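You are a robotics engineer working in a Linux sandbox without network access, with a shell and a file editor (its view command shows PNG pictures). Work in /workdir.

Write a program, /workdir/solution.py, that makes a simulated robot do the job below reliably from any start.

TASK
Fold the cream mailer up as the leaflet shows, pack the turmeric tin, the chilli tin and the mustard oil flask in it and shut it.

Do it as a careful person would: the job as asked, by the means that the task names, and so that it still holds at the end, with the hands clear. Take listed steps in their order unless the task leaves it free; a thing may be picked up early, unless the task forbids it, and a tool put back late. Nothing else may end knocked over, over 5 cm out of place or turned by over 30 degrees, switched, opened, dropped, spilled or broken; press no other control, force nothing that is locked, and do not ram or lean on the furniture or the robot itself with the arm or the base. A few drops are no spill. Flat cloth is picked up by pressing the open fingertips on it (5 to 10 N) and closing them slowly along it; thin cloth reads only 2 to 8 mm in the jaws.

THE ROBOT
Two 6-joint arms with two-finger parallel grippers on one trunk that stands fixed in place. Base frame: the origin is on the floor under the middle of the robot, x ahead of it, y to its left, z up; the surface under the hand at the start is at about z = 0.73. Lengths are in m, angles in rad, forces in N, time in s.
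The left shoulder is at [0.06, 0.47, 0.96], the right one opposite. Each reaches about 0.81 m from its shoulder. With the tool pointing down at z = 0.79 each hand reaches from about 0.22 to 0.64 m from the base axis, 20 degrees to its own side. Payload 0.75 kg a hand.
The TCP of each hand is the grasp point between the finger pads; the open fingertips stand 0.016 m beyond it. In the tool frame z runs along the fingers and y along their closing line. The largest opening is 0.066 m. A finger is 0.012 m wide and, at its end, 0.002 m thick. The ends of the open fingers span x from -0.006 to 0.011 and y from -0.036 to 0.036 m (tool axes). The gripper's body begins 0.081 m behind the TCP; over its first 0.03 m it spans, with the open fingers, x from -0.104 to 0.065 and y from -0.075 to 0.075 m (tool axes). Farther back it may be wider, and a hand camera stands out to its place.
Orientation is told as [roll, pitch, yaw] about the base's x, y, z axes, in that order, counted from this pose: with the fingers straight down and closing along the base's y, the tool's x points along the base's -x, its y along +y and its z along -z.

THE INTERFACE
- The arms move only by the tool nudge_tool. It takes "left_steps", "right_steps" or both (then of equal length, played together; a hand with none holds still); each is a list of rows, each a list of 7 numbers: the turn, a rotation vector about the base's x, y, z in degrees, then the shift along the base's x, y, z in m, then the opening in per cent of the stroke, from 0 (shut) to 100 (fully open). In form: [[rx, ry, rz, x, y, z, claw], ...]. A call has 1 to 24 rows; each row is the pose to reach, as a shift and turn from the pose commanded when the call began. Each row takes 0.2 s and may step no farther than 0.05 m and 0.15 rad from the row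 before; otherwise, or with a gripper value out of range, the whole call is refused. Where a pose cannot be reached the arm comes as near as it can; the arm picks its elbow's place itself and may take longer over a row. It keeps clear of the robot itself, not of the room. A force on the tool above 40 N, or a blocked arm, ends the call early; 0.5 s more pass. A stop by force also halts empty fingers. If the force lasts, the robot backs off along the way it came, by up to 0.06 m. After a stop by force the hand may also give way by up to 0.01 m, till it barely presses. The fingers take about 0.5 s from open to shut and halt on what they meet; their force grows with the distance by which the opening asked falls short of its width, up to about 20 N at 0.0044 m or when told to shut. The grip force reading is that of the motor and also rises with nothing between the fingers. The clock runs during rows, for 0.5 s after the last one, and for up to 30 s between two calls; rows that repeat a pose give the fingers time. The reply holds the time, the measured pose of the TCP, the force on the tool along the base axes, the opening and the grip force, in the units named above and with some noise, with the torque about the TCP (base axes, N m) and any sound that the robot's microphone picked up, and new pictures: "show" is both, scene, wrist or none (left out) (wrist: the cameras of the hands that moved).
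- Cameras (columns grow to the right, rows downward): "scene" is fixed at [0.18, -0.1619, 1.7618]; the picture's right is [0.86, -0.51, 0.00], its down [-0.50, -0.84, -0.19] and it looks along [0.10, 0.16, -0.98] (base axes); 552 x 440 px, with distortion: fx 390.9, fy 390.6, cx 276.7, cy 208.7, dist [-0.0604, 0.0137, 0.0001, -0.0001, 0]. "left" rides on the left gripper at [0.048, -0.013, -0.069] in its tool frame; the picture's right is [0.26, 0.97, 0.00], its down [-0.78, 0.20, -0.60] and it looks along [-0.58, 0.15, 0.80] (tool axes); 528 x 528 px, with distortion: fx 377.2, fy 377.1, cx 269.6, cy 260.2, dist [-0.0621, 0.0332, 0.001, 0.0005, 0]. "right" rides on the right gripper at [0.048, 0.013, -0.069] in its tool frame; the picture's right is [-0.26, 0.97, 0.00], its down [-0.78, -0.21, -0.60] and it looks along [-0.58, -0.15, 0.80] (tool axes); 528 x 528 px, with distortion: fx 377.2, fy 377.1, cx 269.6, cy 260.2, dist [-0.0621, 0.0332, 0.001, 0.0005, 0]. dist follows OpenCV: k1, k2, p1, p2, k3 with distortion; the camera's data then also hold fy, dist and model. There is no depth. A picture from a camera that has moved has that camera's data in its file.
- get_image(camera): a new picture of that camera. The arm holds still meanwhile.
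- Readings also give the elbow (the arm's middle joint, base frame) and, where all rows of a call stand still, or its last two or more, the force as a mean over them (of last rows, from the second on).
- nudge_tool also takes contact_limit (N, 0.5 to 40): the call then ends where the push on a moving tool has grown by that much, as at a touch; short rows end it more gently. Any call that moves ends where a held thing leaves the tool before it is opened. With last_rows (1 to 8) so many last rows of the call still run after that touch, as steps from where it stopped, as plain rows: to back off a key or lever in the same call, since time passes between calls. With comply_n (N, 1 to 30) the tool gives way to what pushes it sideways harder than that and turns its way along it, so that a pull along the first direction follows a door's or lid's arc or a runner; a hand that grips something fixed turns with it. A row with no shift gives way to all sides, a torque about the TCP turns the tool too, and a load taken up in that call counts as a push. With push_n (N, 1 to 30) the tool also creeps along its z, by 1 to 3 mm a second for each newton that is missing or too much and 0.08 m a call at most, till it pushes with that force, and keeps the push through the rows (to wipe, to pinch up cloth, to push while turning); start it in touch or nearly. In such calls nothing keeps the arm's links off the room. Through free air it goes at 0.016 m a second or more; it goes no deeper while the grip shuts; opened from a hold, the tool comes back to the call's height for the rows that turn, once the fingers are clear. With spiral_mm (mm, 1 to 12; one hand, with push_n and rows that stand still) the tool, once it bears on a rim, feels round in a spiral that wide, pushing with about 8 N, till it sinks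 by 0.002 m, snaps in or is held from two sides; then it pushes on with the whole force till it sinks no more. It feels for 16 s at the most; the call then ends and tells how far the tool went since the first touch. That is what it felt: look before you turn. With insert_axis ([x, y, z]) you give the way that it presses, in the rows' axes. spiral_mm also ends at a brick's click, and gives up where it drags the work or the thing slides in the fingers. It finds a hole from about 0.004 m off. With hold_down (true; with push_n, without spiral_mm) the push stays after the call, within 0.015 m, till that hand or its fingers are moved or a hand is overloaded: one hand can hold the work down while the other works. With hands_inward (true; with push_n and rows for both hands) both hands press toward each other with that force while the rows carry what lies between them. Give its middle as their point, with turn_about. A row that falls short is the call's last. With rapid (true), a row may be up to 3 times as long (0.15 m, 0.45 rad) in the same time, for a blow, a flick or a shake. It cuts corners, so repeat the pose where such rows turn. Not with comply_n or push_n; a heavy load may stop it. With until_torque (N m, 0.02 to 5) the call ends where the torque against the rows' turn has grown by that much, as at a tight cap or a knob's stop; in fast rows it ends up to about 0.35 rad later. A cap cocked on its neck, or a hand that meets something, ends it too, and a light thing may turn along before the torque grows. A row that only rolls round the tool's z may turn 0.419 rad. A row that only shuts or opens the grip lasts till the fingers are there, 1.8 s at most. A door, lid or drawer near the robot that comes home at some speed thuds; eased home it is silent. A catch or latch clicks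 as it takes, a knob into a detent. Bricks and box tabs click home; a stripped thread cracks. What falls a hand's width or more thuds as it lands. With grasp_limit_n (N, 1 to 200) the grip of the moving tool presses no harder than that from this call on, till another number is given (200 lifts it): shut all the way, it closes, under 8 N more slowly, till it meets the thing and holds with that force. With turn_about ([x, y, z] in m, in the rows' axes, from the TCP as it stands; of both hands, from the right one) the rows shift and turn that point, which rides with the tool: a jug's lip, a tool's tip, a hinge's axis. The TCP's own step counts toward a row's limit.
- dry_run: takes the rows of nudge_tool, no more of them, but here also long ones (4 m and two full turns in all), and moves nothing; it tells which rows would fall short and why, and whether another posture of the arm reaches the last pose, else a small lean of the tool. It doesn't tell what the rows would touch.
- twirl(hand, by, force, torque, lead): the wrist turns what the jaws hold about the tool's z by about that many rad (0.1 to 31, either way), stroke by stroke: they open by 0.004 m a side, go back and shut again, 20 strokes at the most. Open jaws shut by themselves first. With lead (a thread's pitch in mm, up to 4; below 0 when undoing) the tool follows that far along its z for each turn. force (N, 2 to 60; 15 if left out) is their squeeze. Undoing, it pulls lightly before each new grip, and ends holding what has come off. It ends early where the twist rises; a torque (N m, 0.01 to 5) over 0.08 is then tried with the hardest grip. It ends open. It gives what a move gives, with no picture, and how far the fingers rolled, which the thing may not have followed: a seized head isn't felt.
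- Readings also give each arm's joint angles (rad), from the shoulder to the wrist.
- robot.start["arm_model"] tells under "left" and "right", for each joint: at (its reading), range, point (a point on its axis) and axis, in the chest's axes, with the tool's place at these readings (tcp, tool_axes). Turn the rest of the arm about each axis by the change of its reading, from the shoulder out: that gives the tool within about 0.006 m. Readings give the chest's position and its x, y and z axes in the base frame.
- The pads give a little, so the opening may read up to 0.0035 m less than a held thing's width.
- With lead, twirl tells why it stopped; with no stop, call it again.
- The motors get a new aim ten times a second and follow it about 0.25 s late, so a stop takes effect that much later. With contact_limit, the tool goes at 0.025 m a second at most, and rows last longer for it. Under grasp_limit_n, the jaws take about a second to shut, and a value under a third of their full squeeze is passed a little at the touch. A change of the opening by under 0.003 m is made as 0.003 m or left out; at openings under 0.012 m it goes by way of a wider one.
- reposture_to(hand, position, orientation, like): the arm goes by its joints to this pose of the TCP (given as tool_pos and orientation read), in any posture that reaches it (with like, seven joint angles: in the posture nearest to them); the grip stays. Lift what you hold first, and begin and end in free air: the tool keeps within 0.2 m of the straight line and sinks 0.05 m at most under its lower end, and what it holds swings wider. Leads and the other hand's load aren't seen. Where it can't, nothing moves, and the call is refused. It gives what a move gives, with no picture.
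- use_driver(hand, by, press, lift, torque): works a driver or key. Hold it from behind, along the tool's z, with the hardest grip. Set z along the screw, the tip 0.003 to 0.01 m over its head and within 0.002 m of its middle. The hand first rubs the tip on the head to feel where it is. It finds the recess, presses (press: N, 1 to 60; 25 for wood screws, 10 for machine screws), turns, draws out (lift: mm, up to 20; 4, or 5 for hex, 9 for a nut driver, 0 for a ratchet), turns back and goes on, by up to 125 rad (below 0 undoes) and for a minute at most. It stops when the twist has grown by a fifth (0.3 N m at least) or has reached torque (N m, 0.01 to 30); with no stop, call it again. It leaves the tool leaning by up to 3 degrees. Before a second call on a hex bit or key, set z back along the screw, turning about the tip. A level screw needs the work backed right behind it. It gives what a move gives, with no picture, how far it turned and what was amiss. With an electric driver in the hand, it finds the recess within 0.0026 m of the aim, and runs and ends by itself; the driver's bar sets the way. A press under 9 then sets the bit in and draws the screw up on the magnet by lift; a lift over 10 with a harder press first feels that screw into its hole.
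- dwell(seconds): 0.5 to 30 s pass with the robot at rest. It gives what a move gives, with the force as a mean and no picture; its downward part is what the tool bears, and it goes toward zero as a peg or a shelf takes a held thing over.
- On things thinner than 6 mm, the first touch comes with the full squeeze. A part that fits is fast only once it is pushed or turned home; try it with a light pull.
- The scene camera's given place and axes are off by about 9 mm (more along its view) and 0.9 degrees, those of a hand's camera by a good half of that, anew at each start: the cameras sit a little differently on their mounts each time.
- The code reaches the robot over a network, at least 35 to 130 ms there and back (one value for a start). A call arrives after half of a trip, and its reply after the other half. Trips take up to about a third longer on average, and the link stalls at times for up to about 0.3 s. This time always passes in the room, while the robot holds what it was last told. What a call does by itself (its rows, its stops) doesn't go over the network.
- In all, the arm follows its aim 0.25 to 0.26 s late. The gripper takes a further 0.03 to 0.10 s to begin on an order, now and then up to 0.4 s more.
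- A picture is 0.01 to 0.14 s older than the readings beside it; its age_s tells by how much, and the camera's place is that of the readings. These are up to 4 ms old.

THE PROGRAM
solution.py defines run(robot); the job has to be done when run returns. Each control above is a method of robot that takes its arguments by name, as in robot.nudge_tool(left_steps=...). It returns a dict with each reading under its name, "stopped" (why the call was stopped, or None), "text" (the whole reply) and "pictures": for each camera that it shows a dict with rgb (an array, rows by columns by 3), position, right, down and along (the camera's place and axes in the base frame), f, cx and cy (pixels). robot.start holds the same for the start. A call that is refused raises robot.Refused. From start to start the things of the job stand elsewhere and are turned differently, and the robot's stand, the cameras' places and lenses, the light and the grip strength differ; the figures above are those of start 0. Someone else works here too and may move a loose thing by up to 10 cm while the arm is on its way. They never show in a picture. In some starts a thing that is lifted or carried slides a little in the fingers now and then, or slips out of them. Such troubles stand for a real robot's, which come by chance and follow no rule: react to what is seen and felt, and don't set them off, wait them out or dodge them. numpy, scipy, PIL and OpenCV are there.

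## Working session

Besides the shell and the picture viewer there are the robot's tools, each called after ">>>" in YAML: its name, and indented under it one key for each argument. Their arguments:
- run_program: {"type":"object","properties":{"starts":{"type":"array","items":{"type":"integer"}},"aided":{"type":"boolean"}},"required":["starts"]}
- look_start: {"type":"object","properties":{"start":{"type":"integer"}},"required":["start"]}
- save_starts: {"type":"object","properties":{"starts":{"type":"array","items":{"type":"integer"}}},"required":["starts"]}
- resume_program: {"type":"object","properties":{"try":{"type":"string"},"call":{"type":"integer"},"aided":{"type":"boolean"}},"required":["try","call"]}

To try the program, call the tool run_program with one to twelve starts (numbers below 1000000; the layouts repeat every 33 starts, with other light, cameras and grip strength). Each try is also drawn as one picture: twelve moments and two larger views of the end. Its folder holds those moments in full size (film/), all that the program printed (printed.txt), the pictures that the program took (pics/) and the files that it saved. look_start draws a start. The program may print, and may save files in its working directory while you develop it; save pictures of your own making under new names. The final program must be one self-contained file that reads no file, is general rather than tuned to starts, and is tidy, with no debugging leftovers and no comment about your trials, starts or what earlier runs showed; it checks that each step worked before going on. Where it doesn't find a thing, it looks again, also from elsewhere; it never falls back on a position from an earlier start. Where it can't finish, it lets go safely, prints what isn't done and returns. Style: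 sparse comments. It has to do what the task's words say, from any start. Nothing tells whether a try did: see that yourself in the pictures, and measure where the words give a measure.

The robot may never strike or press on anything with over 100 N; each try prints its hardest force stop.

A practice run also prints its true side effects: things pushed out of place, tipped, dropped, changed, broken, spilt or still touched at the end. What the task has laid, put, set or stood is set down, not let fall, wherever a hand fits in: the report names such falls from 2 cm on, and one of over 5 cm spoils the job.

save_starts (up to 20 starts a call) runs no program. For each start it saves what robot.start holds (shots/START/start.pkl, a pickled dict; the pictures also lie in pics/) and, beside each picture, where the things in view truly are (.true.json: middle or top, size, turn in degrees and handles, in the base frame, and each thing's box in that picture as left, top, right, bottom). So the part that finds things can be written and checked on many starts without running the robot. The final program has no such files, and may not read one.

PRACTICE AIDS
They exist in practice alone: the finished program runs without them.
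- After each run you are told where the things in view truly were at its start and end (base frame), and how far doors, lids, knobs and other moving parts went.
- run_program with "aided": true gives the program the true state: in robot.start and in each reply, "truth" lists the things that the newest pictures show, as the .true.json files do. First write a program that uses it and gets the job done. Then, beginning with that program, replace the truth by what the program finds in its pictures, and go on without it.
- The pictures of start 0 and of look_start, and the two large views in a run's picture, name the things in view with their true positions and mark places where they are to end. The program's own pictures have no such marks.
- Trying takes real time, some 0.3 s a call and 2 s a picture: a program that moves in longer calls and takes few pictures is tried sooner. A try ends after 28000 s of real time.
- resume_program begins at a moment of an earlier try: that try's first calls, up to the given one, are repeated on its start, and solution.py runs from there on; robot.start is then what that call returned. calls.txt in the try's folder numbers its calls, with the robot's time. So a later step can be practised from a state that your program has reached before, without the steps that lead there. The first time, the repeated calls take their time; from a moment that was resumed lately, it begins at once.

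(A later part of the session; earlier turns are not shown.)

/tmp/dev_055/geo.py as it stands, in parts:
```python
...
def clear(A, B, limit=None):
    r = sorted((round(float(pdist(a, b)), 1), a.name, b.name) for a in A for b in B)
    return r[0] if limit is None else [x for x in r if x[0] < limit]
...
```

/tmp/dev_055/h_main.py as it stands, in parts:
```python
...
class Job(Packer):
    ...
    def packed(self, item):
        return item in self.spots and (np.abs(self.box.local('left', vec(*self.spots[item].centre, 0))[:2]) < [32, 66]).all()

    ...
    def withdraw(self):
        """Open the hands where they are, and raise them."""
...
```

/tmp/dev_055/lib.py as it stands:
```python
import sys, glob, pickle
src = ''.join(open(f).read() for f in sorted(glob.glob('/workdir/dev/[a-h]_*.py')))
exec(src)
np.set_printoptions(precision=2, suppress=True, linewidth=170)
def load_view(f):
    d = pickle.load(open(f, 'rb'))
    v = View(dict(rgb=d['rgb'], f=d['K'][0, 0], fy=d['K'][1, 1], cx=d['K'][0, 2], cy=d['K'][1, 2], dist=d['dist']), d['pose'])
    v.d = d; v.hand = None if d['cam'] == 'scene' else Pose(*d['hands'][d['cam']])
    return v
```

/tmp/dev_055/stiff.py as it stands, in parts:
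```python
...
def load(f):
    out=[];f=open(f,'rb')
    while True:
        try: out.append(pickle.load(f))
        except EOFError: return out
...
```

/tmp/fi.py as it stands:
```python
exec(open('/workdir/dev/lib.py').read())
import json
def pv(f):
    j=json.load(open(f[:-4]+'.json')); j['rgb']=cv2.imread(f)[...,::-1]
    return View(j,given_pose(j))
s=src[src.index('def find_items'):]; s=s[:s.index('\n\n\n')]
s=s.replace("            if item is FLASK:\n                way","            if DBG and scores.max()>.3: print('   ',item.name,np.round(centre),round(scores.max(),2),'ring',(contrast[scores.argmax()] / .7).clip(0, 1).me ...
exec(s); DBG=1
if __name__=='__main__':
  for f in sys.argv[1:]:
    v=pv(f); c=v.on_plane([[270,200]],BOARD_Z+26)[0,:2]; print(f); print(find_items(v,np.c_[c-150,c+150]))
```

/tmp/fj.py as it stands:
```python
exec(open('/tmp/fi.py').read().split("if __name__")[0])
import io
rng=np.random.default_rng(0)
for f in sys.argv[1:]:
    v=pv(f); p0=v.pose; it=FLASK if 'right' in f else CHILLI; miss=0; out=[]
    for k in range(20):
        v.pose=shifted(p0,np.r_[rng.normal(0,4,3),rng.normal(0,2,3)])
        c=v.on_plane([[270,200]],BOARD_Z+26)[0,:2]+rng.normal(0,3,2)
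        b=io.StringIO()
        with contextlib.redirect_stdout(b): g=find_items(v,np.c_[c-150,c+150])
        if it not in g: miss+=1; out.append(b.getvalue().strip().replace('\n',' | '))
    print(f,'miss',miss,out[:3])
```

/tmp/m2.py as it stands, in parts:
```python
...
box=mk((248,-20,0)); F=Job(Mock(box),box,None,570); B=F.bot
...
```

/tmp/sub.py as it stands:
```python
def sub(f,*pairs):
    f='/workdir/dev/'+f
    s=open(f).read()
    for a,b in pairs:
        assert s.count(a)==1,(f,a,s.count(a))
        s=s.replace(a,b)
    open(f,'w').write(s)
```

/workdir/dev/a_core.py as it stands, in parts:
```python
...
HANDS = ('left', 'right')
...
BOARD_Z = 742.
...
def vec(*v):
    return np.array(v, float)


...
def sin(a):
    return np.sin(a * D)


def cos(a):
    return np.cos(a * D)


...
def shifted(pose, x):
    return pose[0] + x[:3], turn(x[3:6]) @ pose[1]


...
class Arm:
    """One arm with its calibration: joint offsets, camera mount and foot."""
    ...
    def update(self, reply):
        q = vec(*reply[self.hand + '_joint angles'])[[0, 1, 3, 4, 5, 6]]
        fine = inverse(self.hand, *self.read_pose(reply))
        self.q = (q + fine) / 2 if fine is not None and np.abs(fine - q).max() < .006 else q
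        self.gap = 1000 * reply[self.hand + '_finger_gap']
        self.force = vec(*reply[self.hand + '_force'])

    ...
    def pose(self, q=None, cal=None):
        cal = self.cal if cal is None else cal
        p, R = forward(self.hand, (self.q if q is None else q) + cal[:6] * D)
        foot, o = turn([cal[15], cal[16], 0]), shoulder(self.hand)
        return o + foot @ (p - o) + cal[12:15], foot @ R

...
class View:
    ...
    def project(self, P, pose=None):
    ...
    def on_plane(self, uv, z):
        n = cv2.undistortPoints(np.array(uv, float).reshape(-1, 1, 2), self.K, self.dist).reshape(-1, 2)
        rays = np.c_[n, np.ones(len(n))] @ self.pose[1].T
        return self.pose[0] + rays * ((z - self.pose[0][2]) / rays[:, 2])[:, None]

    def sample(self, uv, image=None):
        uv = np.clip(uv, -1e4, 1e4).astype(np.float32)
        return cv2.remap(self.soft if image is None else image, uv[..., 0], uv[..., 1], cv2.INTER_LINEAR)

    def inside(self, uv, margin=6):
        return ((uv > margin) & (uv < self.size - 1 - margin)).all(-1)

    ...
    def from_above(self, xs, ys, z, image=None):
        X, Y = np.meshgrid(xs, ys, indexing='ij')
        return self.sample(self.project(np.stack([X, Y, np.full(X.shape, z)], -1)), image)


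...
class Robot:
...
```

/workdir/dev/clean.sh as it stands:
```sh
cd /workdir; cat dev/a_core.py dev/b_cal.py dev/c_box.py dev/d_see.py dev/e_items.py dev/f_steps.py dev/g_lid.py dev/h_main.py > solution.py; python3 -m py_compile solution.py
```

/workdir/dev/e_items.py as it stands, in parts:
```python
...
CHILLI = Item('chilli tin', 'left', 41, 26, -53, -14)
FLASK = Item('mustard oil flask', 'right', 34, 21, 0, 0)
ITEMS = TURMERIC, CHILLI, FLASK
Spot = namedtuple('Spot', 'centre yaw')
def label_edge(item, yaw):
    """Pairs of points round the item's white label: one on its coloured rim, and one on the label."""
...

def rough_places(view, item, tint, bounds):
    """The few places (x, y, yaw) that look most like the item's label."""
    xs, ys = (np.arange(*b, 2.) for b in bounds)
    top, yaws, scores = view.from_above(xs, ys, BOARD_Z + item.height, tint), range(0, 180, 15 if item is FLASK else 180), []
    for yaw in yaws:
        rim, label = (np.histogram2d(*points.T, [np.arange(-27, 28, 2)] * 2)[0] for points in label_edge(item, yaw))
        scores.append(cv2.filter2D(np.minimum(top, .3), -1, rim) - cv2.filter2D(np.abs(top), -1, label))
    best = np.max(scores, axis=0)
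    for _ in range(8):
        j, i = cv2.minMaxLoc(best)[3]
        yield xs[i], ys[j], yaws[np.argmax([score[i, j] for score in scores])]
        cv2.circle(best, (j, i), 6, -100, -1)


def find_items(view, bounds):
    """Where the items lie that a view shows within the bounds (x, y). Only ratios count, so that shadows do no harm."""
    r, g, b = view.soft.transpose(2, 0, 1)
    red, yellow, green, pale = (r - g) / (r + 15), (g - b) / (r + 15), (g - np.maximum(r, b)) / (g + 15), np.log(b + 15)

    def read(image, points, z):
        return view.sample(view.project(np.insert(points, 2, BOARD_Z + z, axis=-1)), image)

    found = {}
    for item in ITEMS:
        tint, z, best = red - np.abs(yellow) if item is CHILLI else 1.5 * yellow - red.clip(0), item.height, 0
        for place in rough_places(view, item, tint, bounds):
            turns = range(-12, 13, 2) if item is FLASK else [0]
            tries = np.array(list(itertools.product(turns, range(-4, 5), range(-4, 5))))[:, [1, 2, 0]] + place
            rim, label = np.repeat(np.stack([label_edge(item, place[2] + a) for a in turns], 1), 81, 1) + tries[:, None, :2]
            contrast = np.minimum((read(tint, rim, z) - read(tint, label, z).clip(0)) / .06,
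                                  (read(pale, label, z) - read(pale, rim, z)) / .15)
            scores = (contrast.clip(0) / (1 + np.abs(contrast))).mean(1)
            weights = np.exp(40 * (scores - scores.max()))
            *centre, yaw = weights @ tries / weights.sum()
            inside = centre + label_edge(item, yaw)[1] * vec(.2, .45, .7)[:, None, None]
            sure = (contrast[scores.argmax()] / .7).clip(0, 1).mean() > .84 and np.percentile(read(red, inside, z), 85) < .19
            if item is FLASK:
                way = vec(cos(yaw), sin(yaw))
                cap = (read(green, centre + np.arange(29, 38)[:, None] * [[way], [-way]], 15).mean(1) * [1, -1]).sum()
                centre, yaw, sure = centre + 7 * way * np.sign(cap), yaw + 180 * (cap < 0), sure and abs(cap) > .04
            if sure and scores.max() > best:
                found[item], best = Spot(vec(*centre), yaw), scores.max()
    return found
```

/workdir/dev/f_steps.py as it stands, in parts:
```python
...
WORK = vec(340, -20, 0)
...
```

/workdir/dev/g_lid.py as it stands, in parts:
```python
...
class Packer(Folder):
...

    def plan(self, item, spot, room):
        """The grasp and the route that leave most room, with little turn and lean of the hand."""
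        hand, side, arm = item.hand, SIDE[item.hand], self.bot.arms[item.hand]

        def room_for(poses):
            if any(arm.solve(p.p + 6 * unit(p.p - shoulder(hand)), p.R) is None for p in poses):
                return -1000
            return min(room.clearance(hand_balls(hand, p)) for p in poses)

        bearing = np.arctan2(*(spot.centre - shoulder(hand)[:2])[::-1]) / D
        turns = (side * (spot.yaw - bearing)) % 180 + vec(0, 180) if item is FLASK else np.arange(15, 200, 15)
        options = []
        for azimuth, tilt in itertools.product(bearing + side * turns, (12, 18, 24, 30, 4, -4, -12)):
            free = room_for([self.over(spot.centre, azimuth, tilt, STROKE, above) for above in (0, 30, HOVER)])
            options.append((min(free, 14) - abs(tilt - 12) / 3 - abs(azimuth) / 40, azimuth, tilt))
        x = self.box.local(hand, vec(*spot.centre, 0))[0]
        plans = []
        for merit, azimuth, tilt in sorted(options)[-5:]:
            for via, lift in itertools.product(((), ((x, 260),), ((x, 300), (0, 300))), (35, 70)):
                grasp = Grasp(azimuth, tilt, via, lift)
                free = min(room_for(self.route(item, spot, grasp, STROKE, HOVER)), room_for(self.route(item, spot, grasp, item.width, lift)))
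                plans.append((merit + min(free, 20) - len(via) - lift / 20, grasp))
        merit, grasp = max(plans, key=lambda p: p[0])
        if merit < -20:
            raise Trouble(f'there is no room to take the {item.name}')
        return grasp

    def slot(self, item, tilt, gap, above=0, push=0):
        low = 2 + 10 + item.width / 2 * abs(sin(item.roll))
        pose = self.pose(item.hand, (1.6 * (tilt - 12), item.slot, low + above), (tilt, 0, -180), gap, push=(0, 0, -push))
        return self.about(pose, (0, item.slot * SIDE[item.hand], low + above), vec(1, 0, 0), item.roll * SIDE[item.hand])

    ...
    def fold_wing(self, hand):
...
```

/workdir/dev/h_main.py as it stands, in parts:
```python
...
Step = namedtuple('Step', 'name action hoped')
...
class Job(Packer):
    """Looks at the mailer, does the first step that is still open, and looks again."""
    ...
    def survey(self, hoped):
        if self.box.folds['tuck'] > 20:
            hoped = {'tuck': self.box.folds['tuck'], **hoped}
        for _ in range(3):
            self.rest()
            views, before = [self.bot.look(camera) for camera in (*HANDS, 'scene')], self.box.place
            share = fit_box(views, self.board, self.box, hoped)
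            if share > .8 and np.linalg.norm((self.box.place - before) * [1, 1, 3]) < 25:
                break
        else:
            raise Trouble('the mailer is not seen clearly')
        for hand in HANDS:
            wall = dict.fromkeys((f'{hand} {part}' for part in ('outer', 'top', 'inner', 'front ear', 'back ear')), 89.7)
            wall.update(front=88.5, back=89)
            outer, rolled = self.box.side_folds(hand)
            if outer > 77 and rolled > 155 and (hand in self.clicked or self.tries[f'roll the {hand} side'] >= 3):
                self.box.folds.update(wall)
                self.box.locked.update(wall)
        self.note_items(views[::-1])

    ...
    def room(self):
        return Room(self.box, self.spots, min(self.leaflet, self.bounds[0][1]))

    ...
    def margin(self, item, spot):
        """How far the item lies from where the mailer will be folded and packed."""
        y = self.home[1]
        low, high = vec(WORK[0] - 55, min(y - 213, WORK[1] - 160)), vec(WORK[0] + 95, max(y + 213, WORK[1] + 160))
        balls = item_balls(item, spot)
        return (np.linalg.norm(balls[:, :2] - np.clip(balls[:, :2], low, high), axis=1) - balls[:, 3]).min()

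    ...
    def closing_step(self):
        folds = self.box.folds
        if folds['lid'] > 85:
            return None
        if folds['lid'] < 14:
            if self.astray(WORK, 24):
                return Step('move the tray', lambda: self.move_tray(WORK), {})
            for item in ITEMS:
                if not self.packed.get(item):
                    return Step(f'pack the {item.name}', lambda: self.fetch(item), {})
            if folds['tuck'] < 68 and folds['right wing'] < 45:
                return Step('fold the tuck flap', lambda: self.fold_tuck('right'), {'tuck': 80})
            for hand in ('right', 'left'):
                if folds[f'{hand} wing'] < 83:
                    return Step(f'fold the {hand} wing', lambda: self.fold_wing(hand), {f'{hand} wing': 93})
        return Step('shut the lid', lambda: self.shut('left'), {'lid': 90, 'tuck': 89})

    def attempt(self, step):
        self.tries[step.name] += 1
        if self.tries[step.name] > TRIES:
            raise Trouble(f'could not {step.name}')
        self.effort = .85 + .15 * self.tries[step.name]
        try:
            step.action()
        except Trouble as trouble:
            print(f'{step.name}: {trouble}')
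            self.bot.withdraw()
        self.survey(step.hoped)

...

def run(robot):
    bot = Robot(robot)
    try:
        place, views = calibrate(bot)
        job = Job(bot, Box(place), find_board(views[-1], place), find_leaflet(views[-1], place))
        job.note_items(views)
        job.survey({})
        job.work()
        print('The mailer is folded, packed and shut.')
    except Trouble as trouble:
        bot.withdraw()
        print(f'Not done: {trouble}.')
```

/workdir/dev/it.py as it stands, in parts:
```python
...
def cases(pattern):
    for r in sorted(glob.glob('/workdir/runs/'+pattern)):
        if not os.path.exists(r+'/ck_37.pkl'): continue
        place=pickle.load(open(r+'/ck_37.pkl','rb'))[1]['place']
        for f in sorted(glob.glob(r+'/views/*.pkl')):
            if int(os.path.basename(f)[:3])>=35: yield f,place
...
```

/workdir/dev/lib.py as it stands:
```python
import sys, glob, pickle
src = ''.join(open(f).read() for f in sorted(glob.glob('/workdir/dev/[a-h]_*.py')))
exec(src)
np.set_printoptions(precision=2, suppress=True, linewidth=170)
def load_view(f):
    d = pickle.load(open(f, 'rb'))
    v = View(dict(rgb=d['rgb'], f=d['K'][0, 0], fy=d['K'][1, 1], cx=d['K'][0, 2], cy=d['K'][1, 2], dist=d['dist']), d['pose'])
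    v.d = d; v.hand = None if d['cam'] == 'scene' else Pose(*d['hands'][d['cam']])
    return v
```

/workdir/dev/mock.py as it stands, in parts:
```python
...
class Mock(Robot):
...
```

View /tmp/m.png

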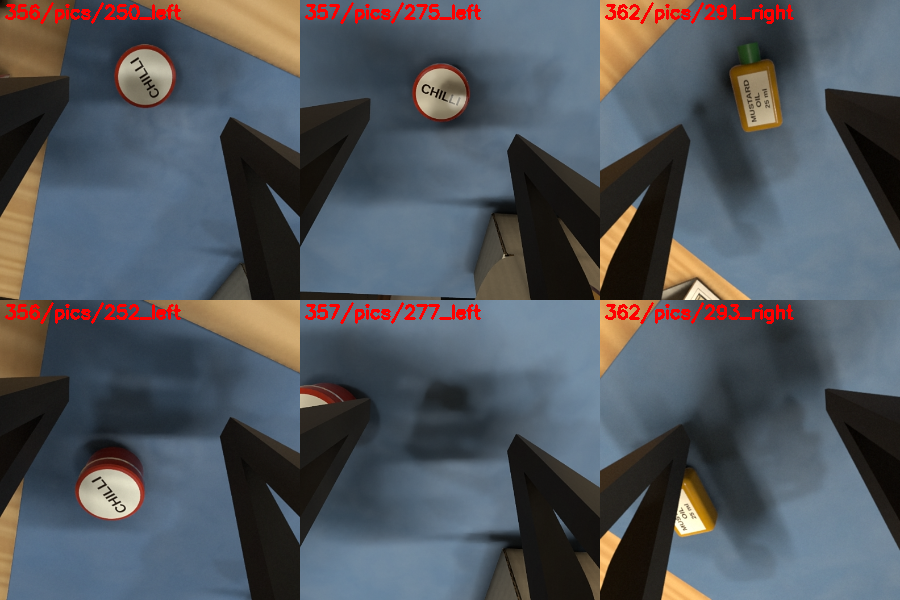

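```bash
cd /workdir; cat > /tmp/fk.py <<'E'
exec(open('/tmp/fi.py').read().split("if __name__")[0])
v=pv('runs/074_start358/pics/262_left.png'); p0=v.pose
r, g, b = v.soft.transpose(2, 0, 1)
red, yellow = (r - g) / (r + 15), (g - b) / (r + 15)
tint=red-np.abs(yellow)
for dz in (-6,-3,0,3,6):
  for ph in (0,1):
    v.pose=shifted(p0,np.r_[0,0,dz,0,0,0]); c=v.on_plane([[270,200]],BOARD_Z+26)[0,:2]+ph
    xs, ys = (np.arange(*bb, 2.) for bb in np.c_[c-150,c+150])
    top=v.from_above(xs,ys,BOARD_Z+26,tint)
    rim, label = (np.histogram2d(*points.T, [np.arange(-27, 28, 2)] * 2)[0] for points in label_edge(CHILLI, 0))
    sc=cv2.filter2D(np.minimum(top, .3), -1, rim) - cv2.filter2D(np.abs(top), -1, label)
    print(dz,ph,'at tin',sc[70:81,70:81].max().round(2),'max',sc.max().round(2),[tuple(int(a) for a in (p[0]-c[0],p[1]-c[1])) for p in rough_places(v,CHILLI,tint,np.c_[c-150,c+150])])
v.pose=p0; c=v.on_plane([[270,200]],BOARD_Z+26)[0,:2]
xs, ys = (np.arange(*bb, .5) for bb in np.c_[c-40,c+40])
cv2.imwrite('/tmp/m.png',cv2.resize(np.hstack([v.from_above(xs,ys,BOARD_Z+26)[...,::-1],np.repeat((v.from_above(xs,ys,BOARD_Z+26,tint)*250+128)[...,None],3,2)]).clip(0,255).astype(np.uint8),None,fx=3,fy=3))
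P=np.array([[(460.3+rr*cos(a),188.8+rr*sin(a),BOARD_Z+26) for a in range(0,360,12)] for rr in np.arange(14,22,.5)])
print(np.c_[np.arange(14,22,.5),v.sample(v.project(P),tint).mean(1),v.sample(v.project(P),red).mean(1),v.sample(v.project(P),yellow).mean(1)].T)
E
python3 /tmp/fk.py
```

```text
-6 0 at tin -1.16 max 0.25 [(-64, -150), (-26, 92), (-42, 94), (-42, -134), (-52, -142), (-118, 102), (-150, 98), (-34, -122)]
-6 1 at tin -4.25 max 0.29 [(-62, -150), (-40, -130), (-32, 90), (-54, -138), (-136, 102), (-120, 100), (-28, -126), (-20, 92)]
-3 0 at tin 2.09 max 2.09 [(0, 0), (-60, -150), (-40, -132), (-38, 96), (-124, 104), (-54, -138), (-26, 92), (-54, 96)]
-3 1 at tin -0.36 max 0.26 [(-62, -150), (-24, 94), (-76, 98), (-44, -138), (-36, 96), (-54, 96), (-146, 100), (-126, 102)]
0 0 at tin 5.23 max 5.23 [(0, 0), (-60, -150), (-42, -136), (-28, 94), (-44, 98), (-128, 106), (-142, 108), (-70, 96)]
0 1 at tin 2.66 max 2.66 [(-2, 0), (-60, -150), (-28, 96), (-48, -138), (-138, 106), (-36, -136), (-150, 102), (-78, 100)]
3 0 at tin 6.75 max 6.75 [(0, 0), (-56, -150), (-150, 107), (-36, -138), (-36, 99), (-56, 101), (-22, 99), (-46, 81)]
3 1 at tin 3.74 max 3.74 [(0, 0), (-54, -150), (-30, 95), (-42, 97), (-132, 107), (-44, -140), (-30, -132), (-150, 109)]
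6 0 at tin 6.05 max 6.05 [(0, 0), (-50, -150), (-40, 102), (-30, -134), (-150, 112), (-22, 102), (-136, 110), (-90, 110)]
6 1 at tin 4.37 max 4.37 [(0, 0), (-150, 102), (-136, 110), (-26, 100), (-48, 100), (-48, -148), (-36, -134), (-60, -150)]
[[14.   14.5  15.   15.5  16.   16.5  17.   17.5  18.   18.5  19.   19.5  20.   20.5  21.   21.5 ]
 [-0.06 -0.06 -0.06 -0.06 -0.06 -0.06 -0.    0.2   0.4   0.47  0.47  0.41  0.18 -0.1  -0.21 -0.22]
 [ 0.07  0.07  0.07  0.07  0.06  0.06  0.1   0.31  0.5   0.56  0.55  0.45  0.23  0.01 -0.07 -0.09]
 [ 0.13  0.13  0.13  0.12  0.12  0.12  0.11  0.11  0.11  0.09  0.08  0.04 -0.04 -0.11 -0.13 -0.13]]
```

View /tmp/m.png

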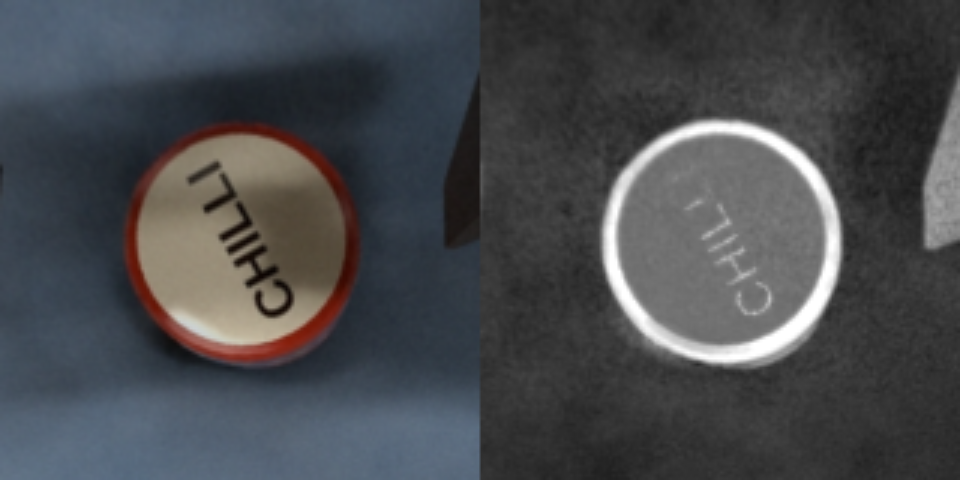

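```bash
cd /workdir; cat > /tmp/ft.py <<'E'
exec(open('/workdir/dev/it.py').read().split("if __name__")[0])
from multiprocessing import Pool
def one(a):
    k,f,place=a; rng=np.random.default_rng(k); v=load_view(f); st=Counter(); errs=[]; notes=[]
    near=v.hand is not None and v.pose[0][2]<BOARD_Z+200
    kind='scene' if v.hand is None else 'near' if near else 'hand'
    p0=v.pose
    for dz in ((0,-5,5,-3,3) if near else (0,)):
        v.pose=shifted(p0,np.r_[0,0,dz,0,0,0]); ph=rng.uniform(0,2,2)
        t0=time.time(); got=find_items(v,((180+ph[0],place[0]+290),(place[1]-520+ph[1],place[1]+520))); st['T']+=time.time()-t0; st['n']+=1
        for it in ITEMS:
            t=v.d['truth'].get(it.name); g=got.get(it)
            if t is None:
                if g: st[kind,'unlisted']+=1; notes.append(('UNLISTED',f[14:],it.name,g.centre.round()))
                continue
            c=1000*vec(*t['centre']); uv=v.project(c+[0,0,12])
            if near and np.linalg.norm(uv-[270,190])>110: continue
            if g is None:
                if v.inside(uv,45): st[kind,dz,'miss']+=1
                continue
            e=np.linalg.norm(g.centre-c[:2]); st[kind,dz,'ok']+=1
            if near and not dz: errs.append(e)
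            if e>14: notes.append(('FAR',f[14:],it.name,e.round(1)))
            if it is FLASK and abs((g.yaw-t['yaw']+180)%360-180)>8: notes.append(('YAW',f[14:],g.yaw,t['yaw']))
    return st,errs,notes
cv2.setNumThreads(1)
if __name__=='__main__':
    jobs=[(k,f,p) for k,(f,p) in enumerate(cases(sys.argv[1]))]
    with Pool(os.cpu_count()) as P: res=P.map(one,jobs,8)
    st=sum((r[0] for r in res),Counter()); print(len(jobs),'time',st.pop('T')/st.pop('n')); print(sorted(st.items(),key=str)); print(np.percentile(sum((r[1] for r in res),[]),[50,90,100]))
    n=sum((r[2] for r in res),[]); print(len(n)); [print(*x) for x in n[:14]]
E
nproc; ls runs/073_start204 | head -30 | tr '\n' ' '; export OMP_NUM_THREADS=1 OPENBLAS_NUM_THREADS=1; time python3 /tmp/ft.py '07[023]*'
```

```text
2
calls.txt ck_101.pkl ck_121.pkl ck_141.pkl ck_162.pkl ck_183.pkl ck_201.pkl ck_219.pkl ck_238.pkl ck_256.pkl ck_270.pkl ck_283.pkl ck_296.pkl ck_313.pkl ck_37.pkl ck_52.pkl ck_71.pkl ck_86.pkl film film.png joints.pkl pics printed.txt solution.py views 1297 time 0.20441403834474015
[(('hand', 0, 'miss'), 215), (('hand', 0, 'ok'), 656), (('near', -3, 'miss'), 1), (('near', -3, 'ok'), 133), (('near', -5, 'miss'), 20), (('near', -5, 'ok'), 114), (('near', 0, 'miss'), 1), (('near', 0, 'ok'), 133), (('near', 3, 'ok'), 134), (('near', 5, 'ok'), 134), (('scene', 0, 'miss'), 533), (('scene', 0, 'ok'), 560)]
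[4.04 7.62 8.85]
0
real	3m14.356s
user	5m57.290s
sys	0m25.395s
```

```bash
cd /workdir; python3 - <<'E'
exec(open('/tmp/sub.py').read())
sub('e_items.py',
("def rough_places(view, item, tint, bounds):","def rough_places(view, item, z, tint, bounds):"),
("view.from_above(xs, ys, BOARD_Z + item.height, tint)","view.from_above(xs, ys, BOARD_Z + z, tint)"),
("""    for item in ITEMS:
        tint, z, best = red - np.abs(yellow) if item is CHILLI else 1.5 * yellow - red.clip(0), item.height, 0
        for place in rough_places(view, item, tint, bounds):
""","""    for item, height_error in itertools.product(ITEMS, (0, -4, 4) if view.hand else (0,)):
        if item in found:
            continue
        tint = red - np.abs(yellow) if item is CHILLI else 1.5 * yellow - red.clip(0)
        z, best = item.height + height_error, 0
        for place in rough_places(view, item, z, tint, bounds):
"""))
E
export OMP_NUM_THREADS=1 OPENBLAS_NUM_THREADS=1; python3 /tmp/fj.py runs/074_start358/pics/{260,262,275,277,290,292}_left.png runs/074_start356/pics/{250,252}_left.png runs/074_start357/pics/275_left.png 2>&1 | cut -c1-200; time python3 /tmp/ft.py '07[023]*'
```

```text
runs/074_start358/pics/260_left.png miss 2 ['', '']
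runs/074_start358/pics/262_left.png miss 11 ['', '', '']
runs/074_start358/pics/275_left.png miss 1 ['']
runs/074_start358/pics/277_left.png miss 9 ['chilli tin [466. 198.] 0.56 ring 0.73 red 0.136', 'chilli tin [466. 191.] 0.65 ring 0.83 red 0.164', 'chilli tin [456. 193.] 0.61 ring 0.76 red 0.152']
runs/074_start358/pics/290_left.png miss 1 ['chilli tin [467. 205.] 0.49 ring 0.6 red 0.127']
runs/074_start358/pics/292_left.png miss 5 ['', 'chilli tin [469. 185.] 0.88 ring 1.0 red 0.194', '']
runs/074_start356/pics/250_left.png miss 4 ['chilli tin [557. 257.] 0.55 ring 0.77 red 0.101', 'chilli tin [565. 239.] 0.5 ring 0.58 red 0.097', 'chilli tin [559. 274.] 0.45 ring 0.54 red 0.091']
runs/074_start356/pics/252_left.png miss 13 ['chilli tin [494. 269.] 0.47 ring 0.53 red 0.093', 'chilli tin [500. 255.] 0.6 ring 0.74 red 0.075', 'chilli tin [494. 265.] 0.61 ring 0.78 red 0.084']
runs/074_start357/pics/275_left.png miss 1 ['chilli tin [496. 156.] 0.52 ring 0.72 red 0.138']
1297 time 0.44042457995500206
[(('hand', 0, 'miss'), 213), (('hand', 0, 'ok'), 661), (('near', -3, 'ok'), 134), (('near', -5, 'ok'), 134), (('near', 0, 'ok'), 134), (('near', 3, 'ok'), 134), (('near', 5, 'ok'), 134), (('scene', 0, 'miss'), 533), (('scene', 0, 'ok'), 560)]
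[4.01 7.61 8.85]
0
real	6m50.632s
user	12m52.365s
sys	0m41.618s
```

```bash
cd /workdir; sed -i 's/return View(j,given_pose(j))/return View(j,given_pose(j),hand=True)/' /tmp/fi.py; export OMP_NUM_THREADS=1 OPENBLAS_NUM_THREADS=1; python3 /tmp/fj.py runs/074_start358/pics/{260,262,275,277,290,292}_left.png runs/074_start356/pics/{250,252}_left.png runs/074_start357/pics/275_left.png 2>&1 | cut -c1-260
cat > /tmp/fr.py <<'E'
exec(open('/workdir/dev/it.py').read().split("if __name__")[0])
from multiprocessing import Pool
s=src[src.index('def find_items'):]; s=s[:s.index('\n\n\n')]
s=s.replace("            if item is FLASK:\n                way","            LOG.append((item.name,np.array(centre),(contrast[scores.argmax()] / .7).clip(0, 1).mean(),*np.percentile(read(red, inside, z), [85,70])))\n            if item is FLASK:\n                way").replace("(0, -4, 4) if view.hand else (0,)","(0,)")
exec(s); LOG=[]
def one(a):
    k,f,place=a; v=load_view(f); LOG.clear(); find_items(v,((180,place[0]+290),(place[1]-520,place[1]+520))); out=[]
    for name,c,ring,r85,r70 in LOG:
        t=v.d['truth'].get(name)
        if ring>.7: out.append((t is not None and np.linalg.norm(c-1000*vec(*t['centre'][:2]))<18,ring,r85,r70,name,f[14:],c.round()))
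    return out
cv2.setNumThreads(1)
if __name__=='__main__':
    jobs=[(k,f,p) for k,(f,p) in enumerate(cases(sys.argv[1]))]
    with Pool(2) as P: res=sum(P.map(one,jobs,8),[])
    T=np.array([r[1:4] for r in res if r[0] and r[1]>.84]); print('true',len(T),np.percentile(T[:,1:],[50,90,99,100],axis=0).T.round(3).tolist())
    F=sorted([r for r in res if not r[0]],key=lambda r:-r[1]); print('false',len(F)); [print(np.round(r[1:4],2),*r[4:]) for r in F[:14]]
    print([np.round(r[1:4],2).tolist() for r in sorted([r for r in F if r[1]>.8],key=lambda r:r[3])[:8]])
E
python3 /tmp/fr.py '07[023]*'
```

```text
runs/074_start358/pics/260_left.png miss 0 []
runs/074_start358/pics/262_left.png miss 2 ['chilli tin [456. 194.] 0.52 ring 0.63 red 0.141', 'chilli tin [473. 192.] 0.61 ring 0.78 red 0.139']
runs/074_start358/pics/275_left.png miss 0 []
runs/074_start358/pics/277_left.png miss 2 ['chilli tin [466. 198.] 0.56 ring 0.73 red 0.136 |     chilli tin [465. 198.] 0.87 ring 1.0 red 0.191', 'chilli tin [466. 191.] 0.65 ring 0.83 red 0.164 |     chilli tin [464. 190.] 0.86 ring 1.0 red 0.194']
runs/074_start358/pics/290_left.png miss 0 []
runs/074_start358/pics/292_left.png miss 1 ['']
runs/074_start356/pics/250_left.png miss 0 []
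runs/074_start356/pics/252_left.png miss 4 ['chilli tin [490. 269.] 0.42 ring 0.5 red 0.077 |     chilli tin [488. 268.] 0.4 ring 0.47 red 0.076 |     chilli tin [493. 269.] 0.45 ring 0.52 red 0.07', 'chilli tin [488. 266.] 0.44 ring 0.5 red 0.074 |     chilli
runs/074_start357/pics/275_left.png miss 0 []
true 1358 [[0.052, 0.08, 0.13, 0.175], [0.047, 0.073, 0.108, 0.128]]
false 379
[0.87 0.56 0.53] chilli tin 072_start172/views/254_scene.pkl [552. 436.]
[0.87 0.56 0.53] chilli tin 072_start172/views/181_scene.pkl [552. 436.]
[0.87 0.56 0.53] chilli tin 072_start172/views/273_scene.pkl [552. 436.]
[0.86 0.56 0.53] chilli tin 072_start172/views/086_scene.pkl [552. 436.]
[0.86 0.56 0.53] chilli tin 072_start172/views/161_scene.pkl [552. 436.]
[0.86 0.56 0.53] chilli tin 072_start172/views/300_scene.pkl [552. 436.]
[0.86 0.56 0.54] chilli tin 072_start172/views/037_scene.pkl [552. 436.]
[0.86 0.56 0.53] chilli tin 072_start172/views/071_scene.pkl [552. 436.]
[0.86 0.56 0.53] chilli tin 072_start172/views/287_scene.pkl [552. 436.]
[0.86 0.56 0.53] chilli tin 072_start172/views/101_scene.pkl [552. 436.]
[0.86 0.56 0.53] chilli tin 072_start172/views/121_scene.pkl [552. 436.]
[0.86 0.56 0.53] chilli tin 072_start172/views/201_scene.pkl [552. 436.]
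[0.86 0.56 0.53] chilli tin 072_start172/views/052_scene.pkl [552. 436.]
[0.86 0.56 0.53] chilli tin 072_start172/views/141_scene.pkl [552. 436.]
[[0.84, 0.49, 0.46], [0.81, 0.49, 0.46], [0.83, 0.49, 0.46], [0.82, 0.49, 0.46], [0.82, 0.49, 0.46], [0.82, 0.49, 0.47], [0.84, 0.49, 0.47], [0.83, 0.49, 0.47]]
```

```bash
cd /workdir; python3 - <<'E'
exec(open('/tmp/sub.py').read())
sub('e_items.py',("z), 85) < .19","z), 85) < .3"))
sub('h_main.py',("""        folds = self.box.folds
        if folds['lid'] > 85:
            return None
        if folds['lid'] < 14:
""","""        folds = self.box.folds
        if folds['lid'] < 14 or not self.tries['shut the lid']:
"""),("""                    return Step(f'fold the {hand} wing', lambda: self.fold_wing(hand), {f'{hand} wing': 93})
""","""                    return Step(f'fold the {hand} wing', lambda: self.fold_wing(hand), {f'{hand} wing': 93})
        elif folds['lid'] > 85:
            return None
"""),("""def run(robot):
    bot = Robot(robot)
""","""def undone(job):
    formed = job and all(f'{hand} outer' in job.box.locked for hand in HANDS)
    packing = [f'pack the {item.name}' for item in ITEMS if not (job and job.packed.get(item))]
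    return ['fold the mailer up'] * (not formed) + packing + ['shut the mailer']


def run(robot):
    bot, job = Robot(robot), None
"""),("""    except Trouble as trouble:
        bot.withdraw()
        print(f'Not done: {trouble}.')""","""    except (Trouble, ValueError, cv2.error) as trouble:
        bot.withdraw()
        print(f'Not done: {", ".join(undone(job))} ({trouble}).')"""))
E
cat dev/mock.py; cat /tmp/m2.py; python3 - <<'E'
import pickle
L=pickle.load(open('/workdir/dev/layouts.pkl','rb')); print(type(L),len(L)); k=list(L)[0] if isinstance(L,dict) else 0; print(L[k])
E
```

```text
# offline dry run (exec after lib.py and geo.py)
START = pickle.load(open('/workdir/shots/0/start.pkl', 'rb'))
class Mock(Robot):
    def __init__(s, box, start=None):
        class R: start = START
        Robot.__init__(s, R); s.box = box; s.log = []; s.t = 0; s.n = 0; s.items = []
        for h in HANDS:
            p = start[h] if start else parked(h); a = s.arms[h]; a.goal = a.q = a.solve(*p[:2]); a.claw = p.gap; a.command = p; a.anchored = True
            a.order = s.spy(a)
    def spy(s, a):
        def order(q, row):
            if np.abs(q - a.goal).max() > .3: print('  JUMP', s.n, a.hand, (q - a.goal).round(2))
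            out = Arm.order(a, q, row); a.q = q; a.gap = row.gap; s.pending.setdefault(a.hand, []).append(row); return out
        return order
    def move(s, *a, **k):
        s.pending = {}; s.n += 1; fr = sys._getframe(1); fr = fr.f_back if fr.f_code.co_name == 'go' else fr
        Robot.move(s, *a, **k)
        for i in range(len(next(iter(s.pending.values())))):
            s.log.append((s.n, {h: s.pending[h][i] if h in s.pending else s.aimed(h) for h in HANDS}, s.box.place.copy(), dict(s.box.folds), fr.f_code.co_name))
    def dummy(s): pass
    def play(s, orders, holding):
        orders = s.short_steps(orders)
        for h in orders[0]: s.arms[h].command = orders[-1][h]
        s.t += .65 + .2 * len(orders)
    def wait(s, t): s.t += t + .1
    def report(s, limit=5, every=1, skip=()):
        for n, grp in itertools.groupby(s.log, lambda e: e[0]):
            grp = list(grp); worst = {}; q5 = 9; q6 = 0
            for k, (_, poses, place, folds, tag) in enumerate(grp):
                if k % every and k != len(grp) - 1: continue
                b = Box(place); b.folds = folds; BP = box_pieces(b) + s.items; flat = {k for k, f in b.frames().items() if f[1][2, 2] > .999}
                HP = {h: named(h, hand_pieces(h, p)) for h, p in poses.items()}; out = clear(HP['left'], HP['right'], limit + 8)
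                for h in HP:
                    out += clear(HP[h], BP + [PLATE], limit) + [x for x in [(p.V[:, 2].min() - BOARD_Z, p.name, 'board') for p in HP[h][2:]] if x[0] < limit]
                    q = inverse(h, *poses[h][:2]); q5 = min(q5, q[4]); q6 = max(q6, abs(q[5]))
                for d, a, c in out:
                    if a[2:3] == 'f' and (c in flat or c in skip): continue
                    if d < worst.get((a, c), (99,))[0]: worst[a, c] = d, k
            txt = '; '.join(f'{d:.0f} {a}/{c}@{k}' for (a, c), (d, k) in sorted(worst.items(), key=lambda e: e[1]))
            if txt or q5 < .3 or q6 > 2.9: print(n, tag, f'({len(grp)}) q5 {q5:.2f} q6 {q6:.2f}', txt)
        print('time', round(s.t, 1), 'calls', s.n); s.log = []
    def picture(s, entry, **kw):
        _, poses, place, folds, _ = entry; b = Box(place); b.folds = folds
        return draw(box_pieces(b) + s.items + sum((hand_pieces(h, p) for h, p in poses.items()), []), b.point(0, 0, 60), **kw)
_reach = Arm.reach
def _loud(a, pose):
    if a.solve(*pose[:2]) is None: print('  LEANED', a.hand, (pose.p + pose.R @ tip_point(0, 0)).round(0), inverse(a.hand, *pose[:2]))
    return _reach(a, pose)
Arm.reach = _loud
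for f in ('lib','geo','mock'): exec(open(f'/workdir/dev/{f}.py').read())
box=mk((248,-20,0)); F=Job(Mock(box),box,None,570); B=F.bot
def do(name,f,skip=(),**after):
    try: f()
    except Trouble as t: print('TROUBLE',t)
    for k,v in after.items(): box.folds[SHORT[k]]=v
    lo={h:min((e[1][h].p+e[1][h].R@tip_point(e[1][h].gap,e[1][h].finger))[0] for e in B.log) for h in HANDS} if B.log else 0
    F.rest(); print('==',name,box.place,lo); B.report(6,2,skip)
do('rest',lambda:0)
do('shift',lambda:F.shift_blank(vec(312,-20,-25)))
do('front',F.fold_front,('front',),FW=87)
do('tray',lambda:F.move_tray(vec(312,-20,0)),('front',))
do('back',lambda:F.fold_back('right'),('front','lid','back'),BW=85)
do('tray',lambda:F.move_tray(WORK),('front',))
<class 'dict'> 33
{'m': array([348., -20.]), 't': [-11, 299], 'c': [120, 303], 'f': [34, -323], 'fy': 34.0}
```

```bash
cd /workdir; cat > /tmp/mv.py <<'E'
for f in ('lib','geo','mock'): exec(open(f'/workdir/dev/{f}.py').read())
from multiprocessing import Pool
Arm.reach=_reach
L=pickle.load(open('/workdir/dev/layouts.pkl','rb'))
ex=pickle.load(open('/workdir/runs/073_start204/ck_37.pkl','rb'))[1]; 
def one(k):
    rng=np.random.default_rng(k); l=L[k%33]; box=mk((*WORK[:2],0))
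    for h in HANDS: box.folds.update(dict.fromkeys((f'{h} {p}' for p in ('outer','top','inner','front ear','back ear')),89.7))
    box.folds.update(front=88.5,back=89)
    J=Job(Mock(box),box,None,l['m'][0]+300); J.home=vec(WORK[0],l['m'][1],0); J.bounds=(180,l['m'][0]+290),(0,0)
    sp={it:Spot(l['m']+l[c],l['fy']*(it is FLASK)) for it,c in zip(ITEMS,'tcf')}
    it=ITEMS[(k//33)%3]
    if J.margin(it,sp[it])<0: return None
    for o in ITEMS[:ITEMS.index(it)]: del sp[o]
    for _ in range(100):
        a=rng.uniform(0,360); c=sp[it].centre+rng.uniform(40,100)*vec(cos(a),sin(a)); d=c-l['m']-[65,0]
        if abs(d[0])<HB[0]-22 and abs(d[1])<HB[1]-22 and (np.abs(c-WORK[:2])>[52+35,91+35]).any() and all(np.linalg.norm(c-s.centre)>60 for o,s in sp.items() if o is not it): break
    spot=Spot(c,sp.pop(it).yaw+(it is FLASK)*rng.uniform(-30,30)); J.spots={o:s for o,s in sp.items() if J.margin(o,s)>=0}
    try: J.plan(it,spot,J.room()); return k,it.name,c.round(),spot.yaw,True
    except Trouble: return k,it.name,c.round(),round(spot.yaw),False
B=ex['job']['board']; HB=(B.max(0)-B.min(0))/2
if __name__=='__main__':
    print(HB,B.mean(0),ex['place'],ex['job']['leaflet'])
    with Pool(2) as P: R=[r for r in P.map(one,range(int(sys.argv[1])),4) if r]
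    print(len(R),Counter((r[1],r[4]) for r in R)); [print(r) for r in R if not r[4]]
E
export OMP_NUM_THREADS=1 OPENBLAS_NUM_THREADS=1; time python3 /tmp/mv.py 396
```

```text
[186. 385.] [465.4  -21.62] [401.28 -20.81   0.08] 697.3972965947913
352 Counter({('turmeric tin', True): 123, ('chilli tin', True): 113, ('mustard oil flask', True): 108, ('chilli tin', False): 7, ('turmeric tin', False): 1})
(22, 'turmeric tin', array([183., 338.]), 0, False)
(38, 'chilli tin', array([464., -18.]), 0, False)
(47, 'chilli tin', array([567., -43.]), 0, False)
(137, 'chilli tin', array([514.,  15.]), 0, False)
(140, 'chilli tin', array([452.,  46.]), 0, False)
(146, 'chilli tin', array([591., -18.]), 0, False)
(236, 'chilli tin', array([506.,   7.]), 0, False)
(344, 'chilli tin', array([551., -19.]), 0, False)
real	0m43.547s
user	1m25.529s
sys	0m0.115s
```

```bash
cd /workdir; cat > /tmp/mv2.py <<'E'
exec(open('/tmp/mv.py').read().split("def one")[0])
import types
ps=src[src.index('    def plan('):src.index('    def slot(')]
import textwrap
def mkplan(tilts):
    g={}; exec(textwrap.dedent(ps).replace("(12, 18, 24, 30, 4, -4, -12)",tilts).replace("        if merit < -20","        if 0").replace("    if merit < -20:","    if 0:").replace("return grasp","return round(merit),grasp"),globals(),g); return g['plan']
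for c in [(183,338),(464,-18),(567,-43),(514,15),(452,46),(591,-18),(506,7),(551,-19),(430,60),(440,0),(480,60),(620,60)]:
  print(c)
  for ty in (-20,-130):
    box=mk((340,ty,0))
    for h in HANDS: box.folds.update(dict.fromkeys((f'{h} {p}' for p in ('outer','top','inner','front ear','back ear')),89.7))
    box.folds.update(front=88.5,back=89)
    J=Job(Mock(box),box,None,690); J.bounds=(180,690),(0,0)
    print('  tray',ty,*[(lambda m,g:f'{h[0]}{n}: {m} az{g.azimuth:.0f} t{g.tilt} v{len(g.via)} |')(*mkplan(t)(J,CHILLI._replace(hand=h),Spot(vec(*c),0),J.room())) for n,t in (('',"(12, 18, 24, 30, 4, -4, -12)"),('+',"(12, 18, 24, 30, 38, 4, -4, -12)")) for h in HANDS])
E
python3 /tmp/mv2.py
```

```text
(183, 338)
  tray -20 l: -22 az-2 t-12 v0 | r: -2002 az6 t12 v0 | l+: -22 az-2 t-12 v0 | r+: -2002 az6 t12 v0 |
  tray -130 l: -22 az-2 t-12 v0 | r: -2002 az6 t12 v0 | l+: -22 az-2 t-12 v0 | r+: -2002 az6 t12 v0 |
(464, -18)
  tray -20 l: -36 az-35 t12 v1 | r: -20 az-72 t-12 v2 | l+: -36 az-35 t12 v1 | r+: -20 az-72 t-12 v2 |
  tray -130 l: -16 az-5 t18 v1 | r: -27 az3 t12 v1 | l+: -16 az-5 t18 v1 | r+: -27 az3 t12 v1 |
(567, -43)
  tray -20 l: -2002 az-0 t12 v0 | r: 27 az25 t24 v1 | l+: -2002 az-0 t12 v0 | r+: 27 az25 t24 v1 |
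  tray -130 l: -2002 az-0 t12 v0 | r: 19 az10 t24 v1 | l+: -2002 az-0 t12 v0 | r+: 19 az10 t24 v1 |
(514, 15)
  tray -20 l: -32 az-30 t18 v1 | r: -54 az32 t24 v2 | l+: -32 az-30 t18 v1 | r+: -54 az32 t24 v2 |
  tray -130 l: 29 az-15 t18 v1 | r: -46 az17 t30 v1 | l+: 29 az-15 t18 v1 | r+: -46 az17 t30 v1 |
(452, 46)
  tray -20 l: -21 az-2 t-4 v1 | r: -57 az38 t18 v1 | l+: -21 az-2 t-4 v1 | r+: -55 az23 t38 v1 |
  tray -130 l: 29 az13 t12 v1 | r: -38 az38 t18 v0 | l+: 29 az13 t12 v1 | r+: -38 az38 t18 v0 |
(591, -18)
  tray -20 l: -2002 az2 t12 v0 | r: -2002 az-5 t12 v0 | l+: -2002 az2 t12 v0 | r+: 22 az25 t38 v1 |
  tray -130 l: -2002 az2 t12 v0 | r: -2002 az-5 t12 v0 | l+: -2002 az2 t12 v0 | r+: -33 az25 t38 v0 |
(506, 7)
  tray -20 l: -38 az-16 t24 v1 | r: -39 az17 t24 v1 | l+: -38 az-16 t24 v1 | r+: -39 az17 t24 v1 |
  tray -130 l: 28 az-31 t18 v1 | r: -40 az17 t24 v1 | l+: 28 az-31 t18 v1 | r+: -40 az17 t24 v1 |
(551, -19)
  tray -20 l: -2002 az0 t12 v0 | r: 13 az28 t24 v1 | l+: -19 az-30 t38 v1 | r+: 13 az28 t24 v1 |
  tray -130 l: -2002 az0 t12 v0 | r: -25 az28 t24 v0 | l+: 22 az-30 t38 v1 | r+: -25 az28 t24 v0 |
(430, 60)
  tray -20 l: -16 az-3 t-12 v1 | r: -44 az10 t30 v0 | l+: -16 az-3 t-12 v1 | r+: -44 az10 t30 v0 |
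  tray -130 l: 28 az27 t4 v1 | r: -25 az25 t18 v0 | l+: 28 az27 t4 v1 | r+: -25 az25 t18 v0 |
(440, 0)
  tray -20 l: -27 az-21 t4 v1 | r: -27 az21 t4 v1 | l+: -27 az-21 t4 v1 | r+: -27 az21 t4 v1 |
  tray -130 l: -15 az84 t-12 v1 | r: -28 az21 t4 v1 | l+: -15 az84 t-12 v1 | r+: -28 az21 t4 v1 |
(480, 60)
  tray -20 l: 19 az61 t-12 v2 | r: -61 az37 t30 v1 | l+: 19 az61 t-12 v2 | r+: -61 az37 t30 v1 |
  tray -130 l: 31 az1 t12 v1 | r: -30 az22 t30 v1 | l+: 31 az1 t12 v1 | r+: -30 az22 t30 v1 |
(620, 60)
  tray -20 l: -2002 az-6 t12 v0 | r: -2002 az-2 t12 v0 | l+: 22 az-21 t38 v1 | r+: -2002 az-2 t12 v0 |
  tray -130 l: -2002 az-6 t12 v0 | r: -2002 az-2 t12 v0 | l+: 22 az-21 t38 v1 | r+: -2002 az-2 t12 v0 |
```

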